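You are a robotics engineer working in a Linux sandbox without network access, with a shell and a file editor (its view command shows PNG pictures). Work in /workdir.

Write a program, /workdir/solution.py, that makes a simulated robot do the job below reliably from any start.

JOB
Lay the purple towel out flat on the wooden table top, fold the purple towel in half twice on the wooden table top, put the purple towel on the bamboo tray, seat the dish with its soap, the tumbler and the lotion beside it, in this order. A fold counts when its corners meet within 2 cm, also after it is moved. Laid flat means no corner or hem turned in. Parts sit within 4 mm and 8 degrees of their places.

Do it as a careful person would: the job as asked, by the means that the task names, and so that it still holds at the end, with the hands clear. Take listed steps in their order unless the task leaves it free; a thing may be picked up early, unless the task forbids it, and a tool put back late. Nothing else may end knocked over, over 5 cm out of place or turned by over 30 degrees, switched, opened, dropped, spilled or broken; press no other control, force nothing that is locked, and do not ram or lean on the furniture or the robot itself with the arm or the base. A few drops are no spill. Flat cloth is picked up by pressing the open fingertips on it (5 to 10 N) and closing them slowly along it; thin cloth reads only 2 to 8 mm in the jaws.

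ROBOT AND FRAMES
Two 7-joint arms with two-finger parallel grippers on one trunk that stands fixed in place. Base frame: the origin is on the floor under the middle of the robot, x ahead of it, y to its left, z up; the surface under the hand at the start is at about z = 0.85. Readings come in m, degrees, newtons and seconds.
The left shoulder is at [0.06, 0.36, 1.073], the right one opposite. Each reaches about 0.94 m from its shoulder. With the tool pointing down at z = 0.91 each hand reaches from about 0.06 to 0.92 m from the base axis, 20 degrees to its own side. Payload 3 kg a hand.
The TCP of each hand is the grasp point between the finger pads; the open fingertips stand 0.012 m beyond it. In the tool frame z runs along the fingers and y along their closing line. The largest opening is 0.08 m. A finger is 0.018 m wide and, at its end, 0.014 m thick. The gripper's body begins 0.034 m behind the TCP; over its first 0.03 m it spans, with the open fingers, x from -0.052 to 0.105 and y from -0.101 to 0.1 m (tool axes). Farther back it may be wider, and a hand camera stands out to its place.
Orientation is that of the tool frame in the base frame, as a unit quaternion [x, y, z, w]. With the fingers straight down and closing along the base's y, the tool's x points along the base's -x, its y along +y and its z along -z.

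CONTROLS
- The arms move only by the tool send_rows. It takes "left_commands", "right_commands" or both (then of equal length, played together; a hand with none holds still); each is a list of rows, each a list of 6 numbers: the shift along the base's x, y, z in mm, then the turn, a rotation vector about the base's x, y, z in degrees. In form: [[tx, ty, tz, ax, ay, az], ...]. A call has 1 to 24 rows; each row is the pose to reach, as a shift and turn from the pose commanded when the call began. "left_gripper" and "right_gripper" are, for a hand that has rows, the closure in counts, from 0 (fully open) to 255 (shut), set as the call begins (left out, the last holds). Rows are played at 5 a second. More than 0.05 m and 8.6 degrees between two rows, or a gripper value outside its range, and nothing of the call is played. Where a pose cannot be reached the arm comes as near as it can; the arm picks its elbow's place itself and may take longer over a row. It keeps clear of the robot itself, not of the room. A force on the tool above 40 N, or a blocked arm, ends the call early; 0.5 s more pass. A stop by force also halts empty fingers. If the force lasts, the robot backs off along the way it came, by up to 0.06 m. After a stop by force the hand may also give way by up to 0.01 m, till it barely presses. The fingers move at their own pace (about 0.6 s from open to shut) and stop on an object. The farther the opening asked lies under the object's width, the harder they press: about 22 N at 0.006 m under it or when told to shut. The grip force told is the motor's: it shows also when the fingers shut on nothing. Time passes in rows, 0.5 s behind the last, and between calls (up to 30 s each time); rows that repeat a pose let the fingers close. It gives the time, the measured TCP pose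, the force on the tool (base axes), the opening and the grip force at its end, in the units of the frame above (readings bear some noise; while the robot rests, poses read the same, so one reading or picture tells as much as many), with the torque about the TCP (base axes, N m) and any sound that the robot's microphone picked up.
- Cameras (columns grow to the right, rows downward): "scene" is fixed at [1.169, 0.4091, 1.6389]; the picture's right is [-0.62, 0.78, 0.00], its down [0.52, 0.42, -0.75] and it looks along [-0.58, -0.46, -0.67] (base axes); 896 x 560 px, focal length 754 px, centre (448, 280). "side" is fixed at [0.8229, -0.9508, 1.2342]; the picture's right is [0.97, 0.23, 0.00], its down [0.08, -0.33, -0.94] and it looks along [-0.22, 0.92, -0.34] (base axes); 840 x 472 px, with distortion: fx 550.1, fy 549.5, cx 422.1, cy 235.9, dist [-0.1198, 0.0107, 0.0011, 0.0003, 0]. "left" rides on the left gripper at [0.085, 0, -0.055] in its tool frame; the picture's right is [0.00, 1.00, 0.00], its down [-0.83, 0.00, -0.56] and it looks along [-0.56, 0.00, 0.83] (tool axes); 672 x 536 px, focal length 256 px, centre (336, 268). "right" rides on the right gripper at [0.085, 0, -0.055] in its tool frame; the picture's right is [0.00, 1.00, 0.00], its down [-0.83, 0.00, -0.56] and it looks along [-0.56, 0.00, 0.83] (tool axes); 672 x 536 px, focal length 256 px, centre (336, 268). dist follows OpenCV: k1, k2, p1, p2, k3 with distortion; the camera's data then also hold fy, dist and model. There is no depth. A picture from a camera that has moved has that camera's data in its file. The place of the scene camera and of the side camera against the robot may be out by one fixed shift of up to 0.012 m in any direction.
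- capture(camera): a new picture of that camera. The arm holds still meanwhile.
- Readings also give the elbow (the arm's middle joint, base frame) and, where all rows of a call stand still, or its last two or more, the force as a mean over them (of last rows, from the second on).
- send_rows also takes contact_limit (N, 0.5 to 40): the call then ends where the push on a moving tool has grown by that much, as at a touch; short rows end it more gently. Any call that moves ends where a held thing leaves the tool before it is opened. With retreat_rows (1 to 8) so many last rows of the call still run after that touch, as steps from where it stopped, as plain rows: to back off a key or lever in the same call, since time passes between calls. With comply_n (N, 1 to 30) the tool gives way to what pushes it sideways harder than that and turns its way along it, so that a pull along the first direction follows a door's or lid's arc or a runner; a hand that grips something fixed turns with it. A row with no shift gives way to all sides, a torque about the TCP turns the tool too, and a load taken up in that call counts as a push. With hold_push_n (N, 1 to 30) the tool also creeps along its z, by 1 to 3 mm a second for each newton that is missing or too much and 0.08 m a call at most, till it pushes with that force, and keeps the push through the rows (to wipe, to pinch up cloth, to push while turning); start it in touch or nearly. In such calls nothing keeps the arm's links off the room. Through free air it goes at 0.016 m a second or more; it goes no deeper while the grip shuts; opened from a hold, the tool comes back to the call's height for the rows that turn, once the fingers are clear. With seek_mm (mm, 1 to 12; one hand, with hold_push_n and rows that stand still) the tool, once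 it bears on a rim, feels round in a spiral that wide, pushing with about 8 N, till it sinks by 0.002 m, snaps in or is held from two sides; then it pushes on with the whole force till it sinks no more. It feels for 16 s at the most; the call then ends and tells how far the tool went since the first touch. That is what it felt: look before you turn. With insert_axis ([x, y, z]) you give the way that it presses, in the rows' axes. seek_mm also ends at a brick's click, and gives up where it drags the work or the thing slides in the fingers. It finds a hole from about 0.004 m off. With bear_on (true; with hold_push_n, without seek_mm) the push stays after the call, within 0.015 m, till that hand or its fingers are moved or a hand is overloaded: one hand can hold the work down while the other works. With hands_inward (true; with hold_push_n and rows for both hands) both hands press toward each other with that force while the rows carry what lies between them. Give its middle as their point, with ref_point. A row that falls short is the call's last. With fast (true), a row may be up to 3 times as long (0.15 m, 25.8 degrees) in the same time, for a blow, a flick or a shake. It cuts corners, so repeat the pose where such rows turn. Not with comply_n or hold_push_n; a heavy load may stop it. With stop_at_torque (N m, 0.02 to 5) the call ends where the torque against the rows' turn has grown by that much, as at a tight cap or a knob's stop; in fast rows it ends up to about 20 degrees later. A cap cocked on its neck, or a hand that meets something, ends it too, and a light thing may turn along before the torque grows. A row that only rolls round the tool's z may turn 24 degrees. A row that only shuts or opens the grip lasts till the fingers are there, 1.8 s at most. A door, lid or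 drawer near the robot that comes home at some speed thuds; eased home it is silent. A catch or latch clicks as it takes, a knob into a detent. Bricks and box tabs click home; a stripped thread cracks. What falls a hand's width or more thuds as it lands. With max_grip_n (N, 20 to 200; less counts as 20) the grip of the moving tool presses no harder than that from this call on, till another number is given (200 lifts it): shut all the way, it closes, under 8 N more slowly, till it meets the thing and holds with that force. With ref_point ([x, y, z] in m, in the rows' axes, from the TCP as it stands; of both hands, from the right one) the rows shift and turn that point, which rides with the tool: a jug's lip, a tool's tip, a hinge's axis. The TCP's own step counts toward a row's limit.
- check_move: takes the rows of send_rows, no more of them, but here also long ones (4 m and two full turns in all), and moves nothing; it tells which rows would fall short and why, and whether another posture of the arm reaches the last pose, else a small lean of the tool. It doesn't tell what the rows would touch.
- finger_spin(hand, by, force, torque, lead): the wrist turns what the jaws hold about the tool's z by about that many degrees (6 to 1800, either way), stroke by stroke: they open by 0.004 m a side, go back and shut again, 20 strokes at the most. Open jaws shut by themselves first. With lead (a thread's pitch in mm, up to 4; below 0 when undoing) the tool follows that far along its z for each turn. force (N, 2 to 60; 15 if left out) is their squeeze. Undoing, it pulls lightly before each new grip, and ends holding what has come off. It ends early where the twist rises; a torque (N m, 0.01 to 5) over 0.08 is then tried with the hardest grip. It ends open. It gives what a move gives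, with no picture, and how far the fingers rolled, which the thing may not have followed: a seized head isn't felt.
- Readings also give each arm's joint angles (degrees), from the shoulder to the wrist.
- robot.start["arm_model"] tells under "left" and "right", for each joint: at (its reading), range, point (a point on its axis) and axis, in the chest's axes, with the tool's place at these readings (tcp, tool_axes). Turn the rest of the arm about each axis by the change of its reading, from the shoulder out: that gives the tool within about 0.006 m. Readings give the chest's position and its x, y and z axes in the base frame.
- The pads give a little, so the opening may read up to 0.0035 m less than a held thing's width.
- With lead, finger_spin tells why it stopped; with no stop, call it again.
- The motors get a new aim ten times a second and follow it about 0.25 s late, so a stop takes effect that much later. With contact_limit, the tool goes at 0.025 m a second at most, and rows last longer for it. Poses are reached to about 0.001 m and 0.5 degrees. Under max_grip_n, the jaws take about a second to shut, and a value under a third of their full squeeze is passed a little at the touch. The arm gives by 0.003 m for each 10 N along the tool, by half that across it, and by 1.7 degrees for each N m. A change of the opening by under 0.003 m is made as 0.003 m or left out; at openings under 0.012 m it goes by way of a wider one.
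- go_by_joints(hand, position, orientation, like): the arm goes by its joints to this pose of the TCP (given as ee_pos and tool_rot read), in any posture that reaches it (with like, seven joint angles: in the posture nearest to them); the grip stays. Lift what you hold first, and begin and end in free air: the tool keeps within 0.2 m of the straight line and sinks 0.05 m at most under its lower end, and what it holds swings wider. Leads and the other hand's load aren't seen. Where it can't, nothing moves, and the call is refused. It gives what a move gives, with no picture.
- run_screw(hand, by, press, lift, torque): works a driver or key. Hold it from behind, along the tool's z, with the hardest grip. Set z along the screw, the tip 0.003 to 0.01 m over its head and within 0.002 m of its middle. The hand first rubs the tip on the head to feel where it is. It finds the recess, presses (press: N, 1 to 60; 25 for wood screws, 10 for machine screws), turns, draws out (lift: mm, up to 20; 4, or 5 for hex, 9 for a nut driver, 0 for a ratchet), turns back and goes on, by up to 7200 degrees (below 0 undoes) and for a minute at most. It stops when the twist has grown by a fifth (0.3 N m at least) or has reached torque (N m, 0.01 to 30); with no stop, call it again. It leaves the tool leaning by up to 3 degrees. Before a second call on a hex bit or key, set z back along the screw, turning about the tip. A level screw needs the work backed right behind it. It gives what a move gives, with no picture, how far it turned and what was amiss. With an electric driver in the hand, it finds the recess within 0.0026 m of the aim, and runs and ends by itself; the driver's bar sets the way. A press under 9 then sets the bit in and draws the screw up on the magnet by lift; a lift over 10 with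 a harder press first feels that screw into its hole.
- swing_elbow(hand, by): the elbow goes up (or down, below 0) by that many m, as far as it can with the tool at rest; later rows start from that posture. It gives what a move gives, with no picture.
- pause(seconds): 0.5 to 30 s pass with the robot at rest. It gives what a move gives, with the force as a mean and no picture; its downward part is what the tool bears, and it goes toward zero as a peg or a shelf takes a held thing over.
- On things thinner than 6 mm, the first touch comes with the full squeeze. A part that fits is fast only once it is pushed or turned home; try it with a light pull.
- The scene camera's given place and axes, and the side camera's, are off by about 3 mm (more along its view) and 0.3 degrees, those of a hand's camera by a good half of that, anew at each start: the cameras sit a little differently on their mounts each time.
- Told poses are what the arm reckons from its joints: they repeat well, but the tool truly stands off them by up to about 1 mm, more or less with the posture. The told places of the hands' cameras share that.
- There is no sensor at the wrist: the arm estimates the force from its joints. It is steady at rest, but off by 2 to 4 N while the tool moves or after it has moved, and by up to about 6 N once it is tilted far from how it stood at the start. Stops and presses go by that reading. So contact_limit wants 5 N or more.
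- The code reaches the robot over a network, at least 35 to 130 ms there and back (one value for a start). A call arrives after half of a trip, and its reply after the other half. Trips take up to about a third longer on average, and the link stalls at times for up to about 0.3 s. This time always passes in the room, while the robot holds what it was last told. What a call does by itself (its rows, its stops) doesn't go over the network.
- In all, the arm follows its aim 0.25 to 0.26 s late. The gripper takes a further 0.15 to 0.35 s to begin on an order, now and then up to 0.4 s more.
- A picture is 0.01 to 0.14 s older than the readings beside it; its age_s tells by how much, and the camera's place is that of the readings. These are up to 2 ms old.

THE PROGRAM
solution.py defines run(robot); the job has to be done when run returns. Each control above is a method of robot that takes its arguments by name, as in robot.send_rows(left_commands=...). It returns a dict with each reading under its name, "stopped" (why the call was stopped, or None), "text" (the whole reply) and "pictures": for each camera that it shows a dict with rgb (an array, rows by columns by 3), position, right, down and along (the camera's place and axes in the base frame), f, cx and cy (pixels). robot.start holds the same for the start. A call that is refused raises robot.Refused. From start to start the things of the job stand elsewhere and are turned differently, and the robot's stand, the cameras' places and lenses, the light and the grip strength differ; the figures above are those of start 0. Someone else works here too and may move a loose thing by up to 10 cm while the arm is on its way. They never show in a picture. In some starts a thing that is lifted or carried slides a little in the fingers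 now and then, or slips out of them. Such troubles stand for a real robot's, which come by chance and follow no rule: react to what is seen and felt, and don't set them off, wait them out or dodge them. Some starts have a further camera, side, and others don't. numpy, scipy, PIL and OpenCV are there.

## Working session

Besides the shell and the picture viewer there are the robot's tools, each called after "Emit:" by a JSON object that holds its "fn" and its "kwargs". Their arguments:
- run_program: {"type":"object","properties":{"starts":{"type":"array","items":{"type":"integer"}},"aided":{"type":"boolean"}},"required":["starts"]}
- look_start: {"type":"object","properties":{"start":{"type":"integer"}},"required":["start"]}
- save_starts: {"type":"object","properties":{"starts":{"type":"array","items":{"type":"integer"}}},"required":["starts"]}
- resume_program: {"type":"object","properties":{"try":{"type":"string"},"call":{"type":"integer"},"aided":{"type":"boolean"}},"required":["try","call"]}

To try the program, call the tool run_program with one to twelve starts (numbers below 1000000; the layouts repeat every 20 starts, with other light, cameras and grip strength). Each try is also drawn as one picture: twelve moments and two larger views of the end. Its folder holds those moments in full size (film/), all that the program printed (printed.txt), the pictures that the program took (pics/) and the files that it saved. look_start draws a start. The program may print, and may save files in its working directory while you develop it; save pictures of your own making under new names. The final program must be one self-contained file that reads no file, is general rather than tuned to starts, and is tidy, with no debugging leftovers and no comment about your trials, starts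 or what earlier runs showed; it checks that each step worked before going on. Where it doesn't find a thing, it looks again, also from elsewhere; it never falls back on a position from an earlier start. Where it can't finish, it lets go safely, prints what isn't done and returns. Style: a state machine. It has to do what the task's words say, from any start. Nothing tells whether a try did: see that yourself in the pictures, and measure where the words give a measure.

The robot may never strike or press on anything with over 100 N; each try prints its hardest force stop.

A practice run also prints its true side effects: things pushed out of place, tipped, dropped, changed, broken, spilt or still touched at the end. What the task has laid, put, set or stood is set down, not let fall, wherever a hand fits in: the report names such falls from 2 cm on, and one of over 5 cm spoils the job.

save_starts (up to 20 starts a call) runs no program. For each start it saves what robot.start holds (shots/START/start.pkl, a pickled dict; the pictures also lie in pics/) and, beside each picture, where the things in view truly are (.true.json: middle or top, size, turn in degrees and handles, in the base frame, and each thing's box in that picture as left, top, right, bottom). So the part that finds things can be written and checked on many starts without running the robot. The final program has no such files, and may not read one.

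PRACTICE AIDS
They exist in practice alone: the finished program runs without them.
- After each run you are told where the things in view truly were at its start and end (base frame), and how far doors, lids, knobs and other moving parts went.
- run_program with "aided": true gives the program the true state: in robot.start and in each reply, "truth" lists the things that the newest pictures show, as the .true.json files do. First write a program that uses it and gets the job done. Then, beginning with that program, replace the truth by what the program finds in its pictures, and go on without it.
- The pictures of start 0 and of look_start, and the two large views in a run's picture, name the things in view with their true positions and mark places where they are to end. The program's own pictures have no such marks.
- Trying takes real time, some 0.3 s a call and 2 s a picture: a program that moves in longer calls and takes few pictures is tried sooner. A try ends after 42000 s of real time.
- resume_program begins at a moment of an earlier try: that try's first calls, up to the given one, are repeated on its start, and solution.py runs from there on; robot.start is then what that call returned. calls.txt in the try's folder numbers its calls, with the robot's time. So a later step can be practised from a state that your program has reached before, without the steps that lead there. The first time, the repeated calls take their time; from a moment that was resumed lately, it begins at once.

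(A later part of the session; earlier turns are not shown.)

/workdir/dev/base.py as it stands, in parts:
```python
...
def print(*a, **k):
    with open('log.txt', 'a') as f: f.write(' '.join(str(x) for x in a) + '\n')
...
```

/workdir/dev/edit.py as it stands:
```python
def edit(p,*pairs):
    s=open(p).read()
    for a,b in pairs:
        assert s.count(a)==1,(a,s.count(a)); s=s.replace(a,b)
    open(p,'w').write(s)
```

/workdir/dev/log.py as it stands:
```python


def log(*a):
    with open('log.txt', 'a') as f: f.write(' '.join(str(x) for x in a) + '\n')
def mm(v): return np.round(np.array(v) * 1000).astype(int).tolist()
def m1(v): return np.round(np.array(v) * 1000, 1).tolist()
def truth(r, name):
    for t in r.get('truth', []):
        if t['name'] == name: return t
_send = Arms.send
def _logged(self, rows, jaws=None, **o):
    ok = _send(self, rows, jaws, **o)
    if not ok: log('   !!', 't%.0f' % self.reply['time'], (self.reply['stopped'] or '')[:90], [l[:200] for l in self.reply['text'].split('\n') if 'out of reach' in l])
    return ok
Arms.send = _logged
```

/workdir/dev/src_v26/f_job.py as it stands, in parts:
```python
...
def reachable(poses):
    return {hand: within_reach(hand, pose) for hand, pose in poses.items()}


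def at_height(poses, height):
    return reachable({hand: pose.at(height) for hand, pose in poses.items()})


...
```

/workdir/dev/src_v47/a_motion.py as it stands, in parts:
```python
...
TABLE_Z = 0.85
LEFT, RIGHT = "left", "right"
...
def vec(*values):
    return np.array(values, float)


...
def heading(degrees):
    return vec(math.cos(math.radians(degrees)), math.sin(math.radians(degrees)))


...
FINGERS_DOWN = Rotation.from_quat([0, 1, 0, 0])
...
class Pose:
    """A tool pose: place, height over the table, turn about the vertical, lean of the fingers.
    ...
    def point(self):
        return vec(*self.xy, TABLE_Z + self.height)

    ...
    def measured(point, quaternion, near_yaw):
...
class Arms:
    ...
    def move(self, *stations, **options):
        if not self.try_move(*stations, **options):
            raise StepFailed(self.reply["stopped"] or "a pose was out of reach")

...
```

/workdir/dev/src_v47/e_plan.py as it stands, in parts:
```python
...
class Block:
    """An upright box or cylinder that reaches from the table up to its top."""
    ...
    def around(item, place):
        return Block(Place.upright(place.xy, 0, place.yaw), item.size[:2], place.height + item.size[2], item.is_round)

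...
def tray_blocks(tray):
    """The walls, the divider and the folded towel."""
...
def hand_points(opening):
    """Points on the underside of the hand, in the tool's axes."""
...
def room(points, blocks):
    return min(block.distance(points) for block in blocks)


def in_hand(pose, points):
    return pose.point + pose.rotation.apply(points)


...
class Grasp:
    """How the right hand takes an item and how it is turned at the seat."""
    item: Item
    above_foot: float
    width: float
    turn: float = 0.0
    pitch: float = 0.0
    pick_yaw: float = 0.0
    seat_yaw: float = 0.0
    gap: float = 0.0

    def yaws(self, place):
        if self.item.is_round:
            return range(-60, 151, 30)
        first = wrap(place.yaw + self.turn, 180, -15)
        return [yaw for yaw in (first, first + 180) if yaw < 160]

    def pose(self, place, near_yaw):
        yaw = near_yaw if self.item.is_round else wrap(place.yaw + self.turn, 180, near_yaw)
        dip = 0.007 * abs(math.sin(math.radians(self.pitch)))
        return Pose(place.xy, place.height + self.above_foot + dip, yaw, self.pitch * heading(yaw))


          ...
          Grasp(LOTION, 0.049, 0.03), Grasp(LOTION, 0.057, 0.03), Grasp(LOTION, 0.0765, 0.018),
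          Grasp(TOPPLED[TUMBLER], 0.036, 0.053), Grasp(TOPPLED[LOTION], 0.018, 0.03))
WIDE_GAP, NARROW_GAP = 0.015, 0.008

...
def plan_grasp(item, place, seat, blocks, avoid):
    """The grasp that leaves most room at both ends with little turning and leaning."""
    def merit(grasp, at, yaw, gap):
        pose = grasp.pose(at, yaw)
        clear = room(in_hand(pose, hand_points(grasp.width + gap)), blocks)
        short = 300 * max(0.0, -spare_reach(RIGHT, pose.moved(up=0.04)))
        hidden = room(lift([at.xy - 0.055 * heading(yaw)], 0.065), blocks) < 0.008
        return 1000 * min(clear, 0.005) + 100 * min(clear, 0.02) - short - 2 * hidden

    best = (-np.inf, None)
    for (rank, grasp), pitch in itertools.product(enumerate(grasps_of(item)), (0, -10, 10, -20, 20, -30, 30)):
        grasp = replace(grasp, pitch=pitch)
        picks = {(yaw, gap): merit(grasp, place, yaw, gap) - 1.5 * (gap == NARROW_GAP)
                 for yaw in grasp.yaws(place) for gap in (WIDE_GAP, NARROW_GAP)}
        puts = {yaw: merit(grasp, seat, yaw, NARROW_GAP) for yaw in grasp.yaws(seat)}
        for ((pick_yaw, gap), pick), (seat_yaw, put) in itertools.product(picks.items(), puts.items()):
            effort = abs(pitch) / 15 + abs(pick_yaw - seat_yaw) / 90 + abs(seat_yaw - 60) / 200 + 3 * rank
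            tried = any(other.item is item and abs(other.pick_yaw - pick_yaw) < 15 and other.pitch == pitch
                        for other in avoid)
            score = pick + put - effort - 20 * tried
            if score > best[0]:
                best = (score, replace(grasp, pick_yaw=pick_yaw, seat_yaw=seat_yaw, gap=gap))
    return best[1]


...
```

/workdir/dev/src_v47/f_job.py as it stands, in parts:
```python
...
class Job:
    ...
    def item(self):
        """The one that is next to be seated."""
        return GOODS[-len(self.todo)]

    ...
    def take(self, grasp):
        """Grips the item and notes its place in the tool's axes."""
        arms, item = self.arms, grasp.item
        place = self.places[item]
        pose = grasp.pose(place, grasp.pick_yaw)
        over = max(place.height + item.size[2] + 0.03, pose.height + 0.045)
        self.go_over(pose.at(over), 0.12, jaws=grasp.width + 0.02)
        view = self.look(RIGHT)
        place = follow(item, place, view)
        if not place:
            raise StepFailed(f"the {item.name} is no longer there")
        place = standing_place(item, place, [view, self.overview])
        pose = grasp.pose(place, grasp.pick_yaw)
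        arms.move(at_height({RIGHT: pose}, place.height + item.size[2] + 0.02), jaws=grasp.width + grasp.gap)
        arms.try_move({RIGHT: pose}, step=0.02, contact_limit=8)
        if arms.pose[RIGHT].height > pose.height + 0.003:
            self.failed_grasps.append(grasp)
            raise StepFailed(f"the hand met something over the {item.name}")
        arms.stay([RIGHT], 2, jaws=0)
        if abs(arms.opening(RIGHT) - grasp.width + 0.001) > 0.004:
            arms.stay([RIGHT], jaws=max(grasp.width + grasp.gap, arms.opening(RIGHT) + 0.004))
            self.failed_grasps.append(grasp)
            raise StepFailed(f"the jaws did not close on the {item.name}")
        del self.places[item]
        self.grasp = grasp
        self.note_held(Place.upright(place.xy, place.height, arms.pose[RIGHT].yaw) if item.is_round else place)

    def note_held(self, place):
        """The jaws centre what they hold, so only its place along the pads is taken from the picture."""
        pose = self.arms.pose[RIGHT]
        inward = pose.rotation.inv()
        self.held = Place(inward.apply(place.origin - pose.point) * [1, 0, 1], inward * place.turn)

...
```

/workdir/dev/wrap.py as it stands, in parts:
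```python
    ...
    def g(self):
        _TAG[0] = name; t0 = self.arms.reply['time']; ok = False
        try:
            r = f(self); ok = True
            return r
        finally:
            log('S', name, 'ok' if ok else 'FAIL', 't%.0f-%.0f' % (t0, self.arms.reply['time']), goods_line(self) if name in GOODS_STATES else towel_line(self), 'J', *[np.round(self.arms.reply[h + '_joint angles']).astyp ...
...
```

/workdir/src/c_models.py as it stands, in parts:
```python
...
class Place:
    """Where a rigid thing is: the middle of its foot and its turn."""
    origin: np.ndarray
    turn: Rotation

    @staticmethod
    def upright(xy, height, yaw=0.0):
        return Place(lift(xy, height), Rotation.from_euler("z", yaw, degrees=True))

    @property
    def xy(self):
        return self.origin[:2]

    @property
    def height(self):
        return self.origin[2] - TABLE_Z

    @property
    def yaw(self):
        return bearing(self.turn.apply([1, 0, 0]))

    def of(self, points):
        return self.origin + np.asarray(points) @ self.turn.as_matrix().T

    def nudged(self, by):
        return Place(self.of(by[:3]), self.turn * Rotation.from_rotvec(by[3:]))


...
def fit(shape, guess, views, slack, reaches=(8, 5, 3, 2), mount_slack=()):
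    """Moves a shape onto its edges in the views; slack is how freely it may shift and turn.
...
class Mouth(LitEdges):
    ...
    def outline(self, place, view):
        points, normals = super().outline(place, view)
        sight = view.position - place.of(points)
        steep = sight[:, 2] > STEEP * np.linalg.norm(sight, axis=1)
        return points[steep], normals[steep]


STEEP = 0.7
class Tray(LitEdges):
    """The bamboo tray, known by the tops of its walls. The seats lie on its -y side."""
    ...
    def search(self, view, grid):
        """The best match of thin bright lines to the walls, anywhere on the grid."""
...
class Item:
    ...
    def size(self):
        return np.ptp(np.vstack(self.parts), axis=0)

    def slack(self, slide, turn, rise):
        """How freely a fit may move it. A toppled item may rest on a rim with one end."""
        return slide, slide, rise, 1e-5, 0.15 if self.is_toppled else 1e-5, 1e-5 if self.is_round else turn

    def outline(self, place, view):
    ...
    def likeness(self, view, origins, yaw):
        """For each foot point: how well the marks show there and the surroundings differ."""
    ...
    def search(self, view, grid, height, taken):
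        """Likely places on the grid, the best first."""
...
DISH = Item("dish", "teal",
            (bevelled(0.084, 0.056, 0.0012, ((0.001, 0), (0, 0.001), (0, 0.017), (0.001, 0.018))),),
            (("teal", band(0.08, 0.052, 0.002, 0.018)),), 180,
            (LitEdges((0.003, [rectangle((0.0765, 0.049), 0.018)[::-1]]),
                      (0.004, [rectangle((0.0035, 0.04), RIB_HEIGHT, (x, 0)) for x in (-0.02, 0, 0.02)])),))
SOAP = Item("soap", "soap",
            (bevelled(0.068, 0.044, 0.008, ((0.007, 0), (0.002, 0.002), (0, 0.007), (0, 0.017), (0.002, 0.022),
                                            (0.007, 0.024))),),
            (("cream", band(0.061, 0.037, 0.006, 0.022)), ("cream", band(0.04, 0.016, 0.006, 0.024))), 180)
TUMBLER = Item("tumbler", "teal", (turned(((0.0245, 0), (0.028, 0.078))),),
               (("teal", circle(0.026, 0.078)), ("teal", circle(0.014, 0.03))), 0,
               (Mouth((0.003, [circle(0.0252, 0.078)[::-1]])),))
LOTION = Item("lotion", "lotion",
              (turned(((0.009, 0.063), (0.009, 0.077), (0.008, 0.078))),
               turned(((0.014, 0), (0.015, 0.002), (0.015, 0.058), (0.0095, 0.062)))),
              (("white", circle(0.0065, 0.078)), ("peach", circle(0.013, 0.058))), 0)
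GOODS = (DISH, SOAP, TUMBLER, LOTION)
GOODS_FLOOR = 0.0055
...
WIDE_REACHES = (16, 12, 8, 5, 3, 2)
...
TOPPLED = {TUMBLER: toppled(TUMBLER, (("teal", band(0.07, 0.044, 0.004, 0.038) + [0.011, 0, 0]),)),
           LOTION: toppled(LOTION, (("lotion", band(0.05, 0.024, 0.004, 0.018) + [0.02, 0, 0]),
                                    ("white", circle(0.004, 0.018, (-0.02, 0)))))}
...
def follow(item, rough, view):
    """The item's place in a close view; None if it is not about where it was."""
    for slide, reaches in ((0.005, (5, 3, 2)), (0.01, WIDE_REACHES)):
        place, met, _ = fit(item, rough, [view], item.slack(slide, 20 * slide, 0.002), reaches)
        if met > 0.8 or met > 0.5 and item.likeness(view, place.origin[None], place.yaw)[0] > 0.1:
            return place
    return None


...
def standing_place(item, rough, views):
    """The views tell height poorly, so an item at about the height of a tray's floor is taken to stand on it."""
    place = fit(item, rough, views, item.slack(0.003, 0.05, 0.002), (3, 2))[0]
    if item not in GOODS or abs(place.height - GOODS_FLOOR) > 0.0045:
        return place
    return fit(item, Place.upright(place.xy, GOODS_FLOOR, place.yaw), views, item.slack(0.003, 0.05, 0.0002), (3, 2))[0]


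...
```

```bash
cd /workdir && for s in 6 5 9 4; do echo "== $s"; grep -v '^PIC' runs/049_start$s/log.txt | sed -n '/dropped from/,$p' | sed 's/ J \[.*//; s/: the force on.*//' | python -c "
import sys,re
k={'6':'lotion','5':'tumbler','9':'soap','4':'lotion'}['$s']
for l in sys.stdin:
    l=l.rstrip(); m=re.search(k+r' \[[^]]*\] y-?\d+',l)
    print(l.split(' dish [')[0],m.group(0) if m else '')" | cut -c1-130 | head -$( [ $s = 4 ] && echo 14 || echo 34 ); done
```

```text
== 6
   dropped from 110 
S put_item FAIL t136-148 lotion [-215.0, -138.0, 44.0] y-95
  P put_item: the lotion slipped out 
S find_item ok t151-172 lotion [-242.0, -185.0, 17.0] y151
   grasp toppled lotion h 0.018 p 0 57>130 gap 0.015 
   take 28.5 F 35.0 
   !! t185 stopped in row 5 (right hand) 
   lower [0.1, 0.2, 1.2] True 
S stand_up ok t172-188 lotion [-242.0, -185.0, 17.0] y151
S find_item ok t188-207 lotion [-165.0, 260.0, 15.0] y40
   take 28.5 F 35.4 
   !! t220 stopped in row 4 (right hand) 
   lower [0.3, 0.1, 1.0] True 
S stand_up ok t207-224 lotion [-165.0, 260.0, 15.0] y40
S find_item ok t224-235 lotion [-158.0, 249.0, 39.0] y92
   grasp lotion h 0.049 p 10 150>150 gap 0.015 
   take 29.4 F 35.7 
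S take_item ok t235-248 lotion [-158.0, 249.0, 39.0] y92
   !! t249 stopped in row 4 (right hand): the held thing left the tool; the commanded pose is now the [] 
S put_item FAIL t248-249 lotion [-158.0, 249.0, 39.0] y92
  P put_item: stopped in row 4 (right hand): the held thing left the tool; the commanded pose is now the measured one 
S find_item ok t252-273 lotion [-119.0, 210.0, 15.0] y46
   grasp toppled lotion h 0.018 p 0 -44>-50 gap 0.015 
   take 28.8 F 35.2 
   !! t290 stopped in row 5 (right hand) 
   lower [1.3, -1.0, 2.5] False 
S stand_up ok t273-292 lotion [-119.0, 210.0, 15.0] y46
S find_item ok t292-311 lotion [-163.0, 261.0, 15.0] y39
   take 28.5 F 35.0 
   !! t324 stopped in row 5 (right hand) 
   lower [-0.1, 0.0, 1.1] True 
S stand_up ok t311-328 lotion [-163.0, 261.0, 15.0] y39
S find_item ok t328-340 lotion [-159.0, 249.0, 39.0] y74
   grasp lotion h 0.049 p 10 150>150 gap 0.015 
== 5
   dropped from 56 
S put_item FAIL t85-92 tumbler [-204.0, -97.0, 44.0] y-86
  P put_item: the tumbler slipped out 
S find_item ok t95-98 tumbler [-47.0, -114.0, 78.0] y-80
   grasp tumbler h 0.064 p 0 30>30 gap 0.015 
   take 76.5 F 0.4 
S take_item FAIL t98-101 tumbler [-36.0, -121.0, 77.0] y-78
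  P take_item: the tumbler is no longer there 
S find_item ok t103-106 tumbler [-45.0, -122.0, 78.0] y-79
   grasp tumbler h 0.064 p 0 30>30 gap 0.015 
   take 76.2 F 0.6 
S take_item FAIL t106-109 tumbler [-33.0, -131.0, 76.0] y-77
  P take_item: the tumbler is no longer there 
S find_item ok t111-114 tumbler [-49.0, -131.0, 78.0] y-77
   grasp tumbler h 0.064 p 0 0>0 gap 0.015 
   take 75.9 F 0.1 
S take_item FAIL t114-117 tumbler [-49.0, -131.0, 78.0] y-77
  P take_item: the tumbler is no longer there 
S find_item ok t119-121 tumbler [-49.0, -131.0, 78.0] y-77
   grasp tumbler h 0.064 p 0 0>0 gap 0.015 
   take 75.9 F 0.0 
S take_item FAIL t121-124 tumbler [-49.0, -131.0, 78.0] y-77
  P take_item: the tumbler is no longer there 
S find_item ok t126-129 tumbler [-49.0, -131.0, 78.0] y-77
   grasp tumbler h 0.064 p 0 0>0 gap 0.015 
   take 75.9 F 0.0 
S take_item FAIL t129-132 tumbler [-49.0, -131.0, 78.0] y-77
  P take_item: the tumbler is no longer there 
S find_item ok t134-137 tumbler [-49.0, -131.0, 78.0] y-77
  P Not done: seat the tumbler, seat the lotion 
== 9
   dropped from 105 
S put_item FAIL t62-70 soap [-210.0, -9.0, 17.0] y-56
  P put_item: the soap slipped out 
S find_item ok t73-76 soap [-72.0, -95.0, 34.0] y-165
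   grasp soap h 0.025 p 0 -80>0 gap 0.015 
   take 44.4 F 31.7 
S take_item ok t76-85 soap [-72.0, -95.0, 34.0] y-165
   held soap met 0.28 off [-0.1, 0.7, 3.6] tilt 0.5 
   lower [0.2, 0.3, -3.8] True 
S put_item ok t85-95 soap [-75.0, -108.0, 54.0] y-90
S check_seat FAIL t95-98 soap [-73.0, -108.0, 31.0] y-89
  P check_seat: the soap is not in its place 
S find_item ok t100-103 soap [-73.0, -108.0, 31.0] y-89
   grasp soap h 0.025 p 0 2>0 gap 0.015 
   take 44.2 F 32.1 
S take_item ok t103-111 soap [-73.0, -108.0, 31.0] y-89
   held soap met 0.35 off [0.0, -1.0, 2.0] tilt 0.5 
   !! t117 stopped in row 4 (right hand) 
   lower [0.1, -0.1, -2.5] True 
S put_item ok t111-120 soap [-73.0, -108.0, 51.0] y-91
  P the soap does not sit right 
S check_seat ok t120-122 soap [-72.0, -108.0, 31.0] y-91
   grasp soap h 0.025 p 0 1>0 gap 0.015 
   take 43.7 F 31.9 
S take_item ok t122-130 soap [-72.0, -108.0, 31.0] y-91
   held soap met 0.64 off [-0.2, 0.0, -0.8] tilt 0.5 
   !! t135 stopped in row 5 (right hand) 
   lower [0.6, -0.1, 1.3] True 
S put_item ok t130-138 soap [-67.0, -108.0, 46.0] y-91
S check_seat ok t138-140 soap [-66.0, -109.0, 27.0] y-91
S find_item ok t140-144 soap [-66.0, -109.0, 27.0] y-91
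   grasp tumbler h 0.064 p 0 60>60 gap 0.015 
   take 55.2 F 32.6 
S take_item ok t144-154 soap [-66.0, -109.0, 27.0] y-91
== 4
   dropped from 108 
S put_item FAIL t109-117 lotion [-222.0, -150.0, 44.0] y-93
  P put_item: the lotion slipped out 
S find_item ok t120-145 lotion [17.0, -109.0, 50.0] y-124
   grasp toppled lotion h 0.018 p -30 84>130 gap 0.015 
   take 50.0 F 0.2 
S stand_up FAIL t145-152 lotion [17.0, -109.0, 50.0] y-124
  P stand_up: the toppled lotion is no longer there 
S find_item FAIL t155-184 lotion [17.0, -109.0, 50.0] y-124
  P find_item: the lotion is not to be seen 
S find_item FAIL t186-215 lotion [17.0, -109.0, 50.0] y-124
  P find_item: the lotion is not to be seen 
S find_item FAIL t218-242 lotion [17.0, -109.0, 50.0] y-124
  P find_item: the lotion is not to be seen 
```

```bash
cd /workdir && python - <<'E'
import sys; sys.path.insert(0,'dev')
from edit import edit
edit('src/c_models.py',
('''STEEP * np''','''0.7 * np'''),
('''STEEP = 0.7
''',''),
('''    def of(self, points):
        return self.origin +''','''    @property
    def lean(self):
        """How fingers lean that come straight from its top."""
        return Pose.measured(self.origin, (self.turn * FINGERS_DOWN).as_quat(), 0).lean

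    def of(self, points):
        return self.origin +'''),
('''    def slack(self, slide, turn, rise):
        """How freely a fit may move it. A toppled item may rest on a rim with one end."""
        return slide, slide, rise, 1e-5, 0.15 if self.is_toppled else 1e-5, 1e-5 if self.is_round else turn
''','''    def slack(self, slide, turn, rise, tilt=1e-5):
        """How freely a fit may move it. A toppled item may rest on a rim with one end."""
        tilts = (1e-5, 0.15) if self.is_toppled else (tilt, tilt)
        return slide, slide, rise, *tilts, 1e-5 if self.is_round else turn
'''),
('''    """The item's place in a close view; None if it is not about where it was."""
    for slide, reaches in ((0.005, (5, 3, 2)), (0.01, WIDE_REACHES)):
        place, met, _ = fit(item, rough, [view], item.slack(slide, 20 * slide, 0.002), reaches)
        if met > 0.8 or met > 0.5 and item.likeness(view, place.origin[None], place.yaw)[0] > 0.1:
            return place
    return None
''','''    """The item's place in a close view, where it may be tipped on a rim; None if it is not about where it was."""
    best = (0.0, None)
    for doubt, slack, reaches in ((0.0, item.slack(0.005, 0.1, 0.002), (5, 3, 2)),
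                                  (0.05, item.slack(0.01, 0.2, 0.002), WIDE_REACHES),
                                  (0.17, item.slack(0.01, 0.2, 0.01, 0.2), (24, 16, *WIDE_REACHES))):
        place, met, _ = fit(item, rough, [view], slack, reaches)
        alike = item.likeness(view, place.origin[None], place.yaw)[0] > 0.1
        if met - doubt > best[0] and met > (0.5 if alike else 0.8):
            best = (met - doubt, place)
    return best[1]
'''),
('''    if item not in GOODS or abs(place.height - GOODS_FLOOR) > 0.0045:
''','''    if item.is_toppled or abs(place.height - GOODS_FLOOR) > 0.0045 or np.linalg.norm(place.lean) > 3:
'''))
edit('src/e_plan.py',
('''    turn: float = 0.0
    pitch''','''    turn: float = 0.0
    along: float = 0.0
    pitch'''),
('''        return Pose(place.xy, place.height + self.above_foot + dip, yaw, self.pitch * heading(yaw))
''','''        point = place.of([self.along, 0, self.above_foot + dip])
        return Pose(point[:2], point[2] - TABLE_Z, yaw, place.lean + self.pitch * heading(yaw))
'''),
('''          Grasp(TOPPLED[TUMBLER], 0.036, 0.053), Grasp(TOPPLED[LOTION], 0.018, 0.03))
''','''          *(Grasp(TOPPLED[TUMBLER], 0.036, 0.053 - 0.09 * along, along=along) for along in (0, 0.03, -0.016)),
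          Grasp(TOPPLED[LOTION], 0.018, 0.03), Grasp(TOPPLED[LOTION], 0.018, 0.03, along=0.032))
'''),
('''            tried = any(other.item is item and abs(other.pick_yaw - pick_yaw) < 15 and other.pitch == pitch
                        for other in avoid)
            score = pick + put - effort - 20 * tried
''','''            tried = sum(1 + (other.pitch == pitch) + (other.along == grasp.along) for other in avoid
                        if other.item is item and abs(other.pick_yaw - pick_yaw) < 15)
            score = pick + put - effort - 7 * tried
'''))
edit('src/f_job.py',
('''        arms.move(at_height({RIGHT: pose}, place.height + item.size[2] + 0.02), jaws=grasp.width + grasp.gap)
''','''        above = replace(grasp, above_foot=item.size[2] + 0.02).pose(place, grasp.pick_yaw)
        arms.move(reachable({RIGHT: above}), jaws=grasp.width + grasp.gap)
'''),
('''        self.note_held(Place.upright(place.xy, place.height, arms.pose[RIGHT].yaw) if item.is_round else place)
''','''        spin = math.radians(arms.pose[RIGHT].yaw - place.yaw) if item.is_round else 0
        self.note_held(place.nudged(vec(0, 0, 0, 0, 0, spin)))
'''))
E
cat > dev/t_plan3.py <<'E'
import sys; sys.path.insert(0,'/workdir/dev')
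from vt import *
import time
tray=Place.upright((.715,-.27),0,0); it=TOPPLED[TUMBLER]
spot=Place.upright((.555,-.02),0,130)
lot=Place.upright((.509,-.426),.0055); bl=tray_blocks(tray)+[Block.around(LOTION,lot),Block.around(DISH,Place.upright((.646,-.378),.006)),Block.around(SOAP,Place.upright((.646,-.378),.015))]
for x,y,yaw in ((.530,-.374,-1),(.51,-.378,0),(.49,-.378,0),(.51,-.36,90),(.51,-.35,-90),(.52,-.36,45),(.52,-.37,140)):
    pl=Place.upright((x,y),.006,yaw); av=[]
    for k in range(3):
        t=time.time(); g=plan_grasp(it,pl,spot,bl,av); av.append(g)
        print((x,y,yaw),'along',g.along,'pitch',g.pitch,'yaw %.0f'%g.pick_yaw,'gap',g.gap,'room %.1f'%(1000*room(in_hand(g.pose(pl,g.pick_yaw),hand_points(g.width+g.gap)),bl)),'%.1fs'%(time.time()-t))
print(Place(vec(0,0,0),Rotation.from_euler('y',20,degrees=True)).lean)
E
python dev/t_plan3.py
```

```text
(0.53, -0.374, -1) along 0.03 pitch 0 yaw -1 gap 0.015 room 7.1 0.0s
(0.53, -0.374, -1) along 0.03 pitch -10 yaw -1 gap 0.015 room 13.5 0.0s
(0.53, -0.374, -1) along 0 pitch 10 yaw -1 gap 0.015 room -5.6 0.0s
(0.51, -0.378, 0) along 0.03 pitch -20 yaw 0 gap 0.015 room 2.4 0.0s
(0.51, -0.378, 0) along 0.03 pitch -30 yaw 0 gap 0.015 room 2.3 0.0s
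(0.51, -0.378, 0) along 0 pitch 0 yaw 0 gap 0.008 room -11.4 0.0s
(0.49, -0.378, 0) along -0.016 pitch 20 yaw 0 gap 0.015 room 5.5 0.0s
(0.49, -0.378, 0) along 0 pitch 0 yaw 0 gap 0.015 room -5.5 0.0s
(0.49, -0.378, 0) along -0.016 pitch 30 yaw 0 gap 0.015 room 6.2 0.0s
(0.51, -0.36, 90) along 0 pitch 20 yaw -90 gap 0.015 room 15.1 0.1s
(0.51, -0.36, 90) along 0 pitch -20 yaw 90 gap 0.015 room 15.7 0.1s
(0.51, -0.36, 90) along 0.03 pitch 0 yaw -90 gap 0.015 room 28.0 0.1s
(0.51, -0.35, -90) along 0 pitch 10 yaw -90 gap 0.015 room 16.4 0.1s
(0.51, -0.35, -90) along 0 pitch -20 yaw 90 gap 0.015 room 16.9 0.1s
(0.51, -0.35, -90) along 0.03 pitch 20 yaw -90 gap 0.015 room 10.3 0.1s
(0.52, -0.36, 45) along 0 pitch 0 yaw 45 gap 0.015 room 8.1 0.0s
(0.52, -0.36, 45) along 0.03 pitch -10 yaw 45 gap 0.015 room 10.7 0.0s
(0.52, -0.36, 45) along -0.016 pitch -20 yaw 45 gap 0.015 room 8.8 0.0s
(0.52, -0.37, 140) along 0.03 pitch 0 yaw 140 gap 0.015 room 14.6 0.1s
(0.52, -0.37, 140) along 0.03 pitch 0 yaw -40 gap 0.015 room 14.6 0.1s
(0.52, -0.37, 140) along 0 pitch -20 yaw 140 gap 0.015 room 0.1 0.1s
[-20.   0.]
```

```bash
cd /workdir && cat dev/mk.sh && wc -l src/*.py && cat dev/t9.py
```

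```text
mk () 
{ 
    ( echo "import json";
    echo "STARTS = $1";
    shift;
    cat src/a_motion.py dev/log.py dev/idmap.py "$@" ) > solution.py;
    python -c "import ast;ast.parse(open('solution.py').read())"
}
full () { ( echo "import json"; cat src/*.py dev/log.py dev/idmap.py dev/wrap.py "$@" ) > solution.py; python -c "import ast;ast.parse(open('solution.py').read())"; }
lg () { for d in runs/$1_*; do echo "== $d"; grep -v '^PIC' $d/log.txt | cut -c1-${2:-220}; done; }
lg () { for d in runs/$1*; do echo "== $d"; egrep '^(S |  P|   [a-z!]|[A-Za-z]*Error)' $d/log.txt | sed 's/call <[^>]*> //' | cut -c1-${2:-220}; done; }
ex () { P="$1"; shift; full "$@"; echo "$P" | tr ';' '\n' >> solution.py; python -c "import ast;ast.parse(open('solution.py').read())"; }
  207 src/a_motion.py
  106 src/b_view.py
  412 src/c_models.py
  146 src/d_towel.py
  124 src/e_plan.py
  766 src/f_job.py
 1761 total

T = {0: (LOTION, .1, 40), 1: (TUMBLER, .15, 35), 2: (LOTION, .45, 0), 3: (TUMBLER, .45, 0), 4: (LOTION, .75, 0), 5: (TUMBLER, .7, 0),
     6: (LOTION, .3, 40), 7: (TUMBLER, .35, 35), 8: (DISH, .5, 0), 9: (SOAP, .7, 0), 10: (LOTION, .9, 30), 11: (TUMBLER, .9, 25)}
def run(robot):
    job = Job(robot); s = start_id(robot); log('start', s)
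    item, share, lean = T[s]; once = [1]
    carry = Job.carry_to
    def dropping(self, pose):
        if self.grasp.item is not item or not once: return carry(self, pose)
        once.pop(); a = self.arms
        load = np.vstack([hand_points(self.grasp.width), self.held.of(np.vstack(item.parts))])
        h = passing_height(a.pose[RIGHT].moved(up=0.02), pose, load, self.blocks())
        p = a.pose[RIGHT].at(h); q = p.toward(pose.at(h), share)
        a.try_move(reachable({RIGHT: p}), reachable({RIGHT: q}), step=.03)
        if lean: a.try_move(reachable({RIGHT: replace(q, lean=-lean * heading(q.yaw))}))
        a.stay([RIGHT], 1, jaws=self.grasp.width + .012)
        a.try_move(reachable({RIGHT: q.moved(up=.06)})); a.stay([RIGHT], 1, jaws=0)
        a.try_move(reachable({RIGHT: pose.at(.16)}))
        log('   dropped from', mm(h - self.grasp.above_foot))
    Job.carry_to = dropping
    try:
        job.survey(); job.todo = STEPS[4:]; job.run(job.find_item)
    except Exception: log(traceback.format_exc())
```

```bash
cd /workdir && cat src/a_motion.py src/b_view.py
```

```text
import itertools
import math
from collections import Counter
from dataclasses import dataclass, replace

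import cv2
import numpy as np
from scipy import ndimage
from scipy.spatial.transform import Rotation

TABLE_Z = 0.85
LEFT, RIGHT = "left", "right"
BOTH = (LEFT, RIGHT)
SIDE = {LEFT: 1, RIGHT: -1}
SHOULDER = {LEFT: np.array([0.06, 0.36, 1.073]), RIGHT: np.array([0.06, -0.36, 1.073])}
ARM_LENGTH, WRIST_OFFSET, HAND_LENGTH = 0.704, 0.088, 0.207
FULL_OPENING = 0.08
FINGERTIP = 0.012


class StepFailed(Exception):
    """A step did not give the result that the next one needs."""


def vec(*values):
    return np.array(values, float)


def unit(v):
    return v / np.linalg.norm(v)


def heading(degrees):
    return vec(math.cos(math.radians(degrees)), math.sin(math.radians(degrees)))


def bearing(v):
    return math.degrees(math.atan2(v[1], v[0]))


def left_of(v):
    return vec(-v[1], v[0])


def wrap(degrees, period=360.0, around=0.0):
    return (degrees - around + period / 2) % period - period / 2 + around


# ---------------------------------------------------------------- motion

FINGERS_DOWN = Rotation.from_quat([0, 1, 0, 0])


@dataclass(frozen=True)
class Pose:
    """A tool pose: place, height over the table, turn about the vertical, lean of the fingers.

    At yaw 0 the jaws close along y and the camera is on the robot's side.
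    The lean is a horizontal vector, in degrees, toward which the fingers point.
    """
    xy: np.ndarray
    height: float
    yaw: float = 0.0
    lean: np.ndarray = (0.0, 0.0)

    @property
    def point(self):
        return vec(*self.xy, TABLE_Z + self.height)

    @property
    def rotation(self):
        tip = Rotation.from_rotvec([self.lean[1], -self.lean[0], 0], degrees=True)
        return tip * Rotation.from_euler("z", self.yaw, degrees=True) * FINGERS_DOWN

    @staticmethod
    def measured(point, quaternion, near_yaw):
        rotation = Rotation.from_quat(quaternion)
        fingers = rotation.apply([0, 0, 1])
        spread = math.hypot(fingers[0], fingers[1])
        lean = fingers[:2] / max(spread, 1e-9) * math.degrees(math.atan2(spread, -fingers[2]))
        upright = Rotation.from_rotvec([-lean[1], lean[0], 0], degrees=True) * rotation
        yaw = wrap(bearing(upright.apply([-1, 0, 0])), around=near_yaw)
        return Pose(vec(*point[:2]), point[2] - TABLE_Z, yaw, lean)

    def at(self, height):
        return replace(self, height=height)

    def moved(self, by=(0.0, 0.0), up=0.0):
        return replace(self, xy=self.xy + np.asarray(by), height=self.height + up)

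    def toward(self, other, share):
        def mix(a, b):
            return np.asarray(a) + (np.asarray(b) - np.asarray(a)) * share
        return Pose(mix(self.xy, other.xy), float(mix(self.height, other.height)),
                    float(mix(self.yaw, other.yaw)), mix(self.lean, other.lean))

    def rows_to(self, other, step):
        turn = abs(other.yaw - self.yaw) + np.linalg.norm(np.subtract(other.lean, self.lean))
        return max(1, math.ceil(np.linalg.norm(other.point - self.point) / step), math.ceil(turn / 8.0))


def stretch(hand, xy):
    return float(np.linalg.norm(xy - SHOULDER[hand][:2]))


def farthest_x(hand, y):
    """How far ahead the hand can press on the table with its fingers nearly upright."""
    return SHOULDER[hand][0] + math.sqrt(0.82 ** 2 - (y - SHOULDER[hand][1]) ** 2)


def spare_reach(hand, pose):
    """How much farther from the shoulder the wrist could be."""
    fingers = pose.rotation.apply([0, 0, 1])
    flange = pose.point - HAND_LENGTH * fingers - SHOULDER[hand]
    along = flange @ fingers
    return ARM_LENGTH - math.hypot(along, np.linalg.norm(flange - along * fingers) - WRIST_OFFSET)


def within_reach(hand, pose):
    """The pose, leaning outward as far as it must to be reached."""
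    outward = unit(pose.xy - SHOULDER[hand][:2])
    while spare_reach(hand, pose) < 0 and np.dot(pose.lean, outward) < 45:
        pose = replace(pose, lean=pose.lean + outward)
    return pose


def reachable(poses):
    return {hand: within_reach(hand, pose) for hand, pose in poses.items()}


def at_height(poses, height):
    return reachable({hand: pose.at(height) for hand, pose in poses.items()})


class Arms:
    """Moves both hands through absolute poses and keeps the latest readings."""

    def __init__(self, robot):
        self.robot = robot
        self.pose = {hand: Pose(vec(0, 0), 0) for hand in BOTH}
        self.note(robot.start)

    def note(self, reply, **near):
        """Takes in the readings. Each yaw is counted within half a turn of the pose given, or else of the last one."""
        self.reply, self.at_rest = reply, False
        for hand, pose in {**self.pose, **near}.items():
            self.pose[hand] = Pose.measured(reply[hand + "_ee_pos"], reply[hand + "_tool_rot"], pose.yaw)

    def come_to_rest(self):
        """The arms still creep a little when a call returns."""
        if not self.at_rest:
            self.note(self.robot.pause(seconds=0.5))
            self.at_rest = True

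    def opening(self, hand):
        return self.reply[hand + "_opening"]

    def send(self, rows, jaws=None, **options):
        """One call; True if all of it was played."""
        for hand, poses in rows.items():
            now = self.pose[hand]
            options[hand + "_commands"] = [
                [*((pose.point - now.point) * 1000).tolist(),
                 *(pose.rotation * now.rotation.inv()).as_rotvec(degrees=True).tolist()]
                for pose in poses]
            if jaws is not None:
                options[hand + "_gripper"] = round(255 * (1 - min(jaws, FULL_OPENING) / FULL_OPENING))
        self.note(self.robot.send_rows(**options), **{hand: poses[len(poses) // 2] for hand, poses in rows.items()})
        return not self.reply["stopped"] and "out of reach" not in self.reply["text"]

    def try_move(self, *stations, step=0.045, dwell=0, **options):
        """Goes through the stations, each a dict of hand and pose; False if cut short."""
        rows = {hand: [self.pose[hand]] for hand in stations[0]}
        for station in stations:
            count = max(rows[hand][-1].rows_to(pose, step) for hand, pose in station.items())
            for hand, pose in station.items():
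                start = rows[hand][-1]
                rows[hand] += [start.toward(pose, (k + 1) / count) for k in range(count)]
        rows = {hand: poses[1:] + poses[-1:] * dwell for hand, poses in rows.items()}
        total = len(next(iter(rows.values())))
        size = math.ceil(total / math.ceil(total / 24))
        for first in range(0, total, size):
            if not self.send({hand: poses[first:first + size] for hand, poses in rows.items()}, **options):
                return False
            options.pop("jaws", None)
        return True

    def move(self, *stations, **options):
        if not self.try_move(*stations, **options):
            raise StepFailed(self.reply["stopped"] or "a pose was out of reach")

    def stay(self, hands, rows=1, **options):
        return self.send({hand: [self.pose[hand]] * rows for hand in hands}, **options)

    def raised(self, hands, up, by=(0.0, 0.0)):
        return reachable({hand: self.pose[hand].moved(by, up) for hand in hands})

    def is_twisted(self, hand):
        return np.abs(self.reply[hand + "_joint angles"])[[1, 2, 4]].max() > 80

    def untwist(self, hand, pose):
        """Goes to the pose by the joints, into a posture with the elbow up."""
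        swing = bearing(pose.xy - SHOULDER[hand][:2])
        like = [-SIDE[hand] * swing, 10, 0, 120, 0, 70, SIDE[hand] * (pose.yaw - swing)]
        reply = self.robot.go_by_joints(hand=hand, position=pose.point.tolist(),
                                        orientation=pose.rotation.as_quat().tolist(), like=like)
        self.note(reply, **{hand: pose})


# ---------------------------------------------------------------- pictures

def lift(xy, height):
    """Points on a level at this height over the table."""
    xy = np.asarray(xy, float)
    return np.concatenate([xy, np.full((*xy.shape[:-1], 1), TABLE_Z + height)], -1)


def box(xs, ys, zs):
    return np.array([(x, y, z) for x in xs for y in ys for z in zs], float)


def ramp(values, zero, one):
    return np.clip((values - zero) / (one - zero), 0, 1)


def sample(image, pixels):
    """The image between its pixels; zero outside it."""
    places = [pixels[..., 1] - 0.5, pixels[..., 0] - 0.5]
    return ndimage.map_coordinates(image, places, order=1)


@dataclass(frozen=True)
class Grid:
    """Square cells over a patch of the table; rows run along x and columns along y."""
    low: np.ndarray
    high: np.ndarray
    cell: float

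    def points(self, height):
        xs, ys = (np.arange(a, b, self.cell) for a, b in zip(self.low, self.high))
        return lift(np.stack(np.meshgrid(xs, ys, indexing="ij"), -1), height)

    def xy(self, cells):
        return self.low + self.cell * np.asarray(cells)


class View:
    """A picture of a hand's camera, with how much each pixel looks like each material."""

    def __init__(self, picture, hand_pose, opening, mount, wood):
        self.told_position = np.asarray(picture["position"], float)
        self.told_axes = np.array([picture["right"], picture["down"], picture["along"]], float)
        self.focal, self.centre = picture["f"], vec(picture["cx"], picture["cy"])
        self.remount(mount)
        self.clear = self.beside_hand(picture["rgb"].shape[:2], hand_pose, opening)
        self.colour = cv2.GaussianBlur(picture["rgb"].astype(np.float32), (0, 0), 0.7)
        colour = np.log(self.colour + 4)
        channels = np.array([colour[..., 0] - colour[..., 1], colour[..., 2] - colour[..., 1], colour[..., 1]])
        self.wood = self.find_wood(channels) if wood is None else wood
        self.looks = self.materials(*(channels - self.wood[:, None, None]))

    def remount(self, mount):
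        """Corrects the told camera by a shift and a turn in its own axes."""
        self.position = self.told_position + mount[:3] @ self.told_axes
        self.axes = Rotation.from_rotvec(mount[3:]).as_matrix() @ self.told_axes

    def project(self, points):
        local = (points - self.position) @ self.axes.T
        return self.centre + self.focal * local[..., :2] / np.maximum(local[..., 2:], 1e-3)

    def at(self, material, points):
        return sample(self.looks[material], self.project(points))

    def sees(self, points):
        return sample(self.clear, self.project(points)) > 0.99

    def beside_hand(self, size, hand_pose, opening):
        parts = [box((-0.028, 0.024), (-0.1, 0.1), (-0.036, -0.05))]
        for side in (-1, 1):
            parts.append(np.vstack([
                box((-0.009, 0.009), side * (opening / 2 + vec(-0.001, 0.015)), (0.0115,)),
                box((-0.01, 0.011), side * (opening / 2 + vec(-0.001, 0.03)), (-0.034,))]))
        clear = np.ones(size, np.float32)
        for part in parts:
            pixels = self.project(hand_pose.point + hand_pose.rotation.apply(part))
            cv2.fillConvexPoly(clear, cv2.convexHull(pixels.astype(np.int32)), 0)
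        return clear

    def find_wood(self, channels):
        """The colour of the table top, in a picture that shows much of it."""
        red, blue, _ = channels
        wood = (red > 0.08) & (red < 0.5) & (blue < -0.27) & (self.clear > 0)
        return np.median(channels[:, wood if wood.mean() > 0.02 else self.clear > 0], axis=1)

    @staticmethod
    def materials(red, blue, light):
        """The channels are logarithms, relative to the wood: red and blue over green, and green."""
        teal = ramp(red, -0.24, -0.42)
        peach = (ramp(blue + red, 0.08, 0.16) * ramp(red, -0.09, -0.04)
                 * ramp(blue, 0.04, 0.1) * ramp(blue, 0.45, 0.35))
        pale = ramp(red, -0.05, -0.08) * ramp(light, -0.15, 0.05) * ramp(blue + red, 0.36, 0.28) * (1 - teal)
        return {
            "light": light,
            "warmth": red - blue,
            "wood": ramp(blue - red - 0.5 * np.maximum(light, -0.3), 0.28, 0.18),
            "purple": ramp(np.minimum(0.95 * blue, blue + 1.2 * red), 0.22, 0.42),
            "teal": np.maximum(teal, ramp(light, -1.8, -2.4) * ramp(red, 0.0, -0.15)),
            "cream": pale * ramp(blue - red + 0.25 * light, 0.1, 0.17) * ramp(blue - 0.3 * light, 0.27, 0.21),
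            "soap": (ramp(red + 0.42 * blue, 0.02, -0.02) * ramp(blue - 0.3 * np.maximum(light, 0), 0.24, 0.16)
                     * ramp(light, -1.0, -0.6) * (1 - teal)),
            "white": pale * ramp(blue, 0.2, 0.27),
            "peach": peach,
            "lotion": np.maximum(peach, pale * ramp(blue, 0.04, 0.12))}
```

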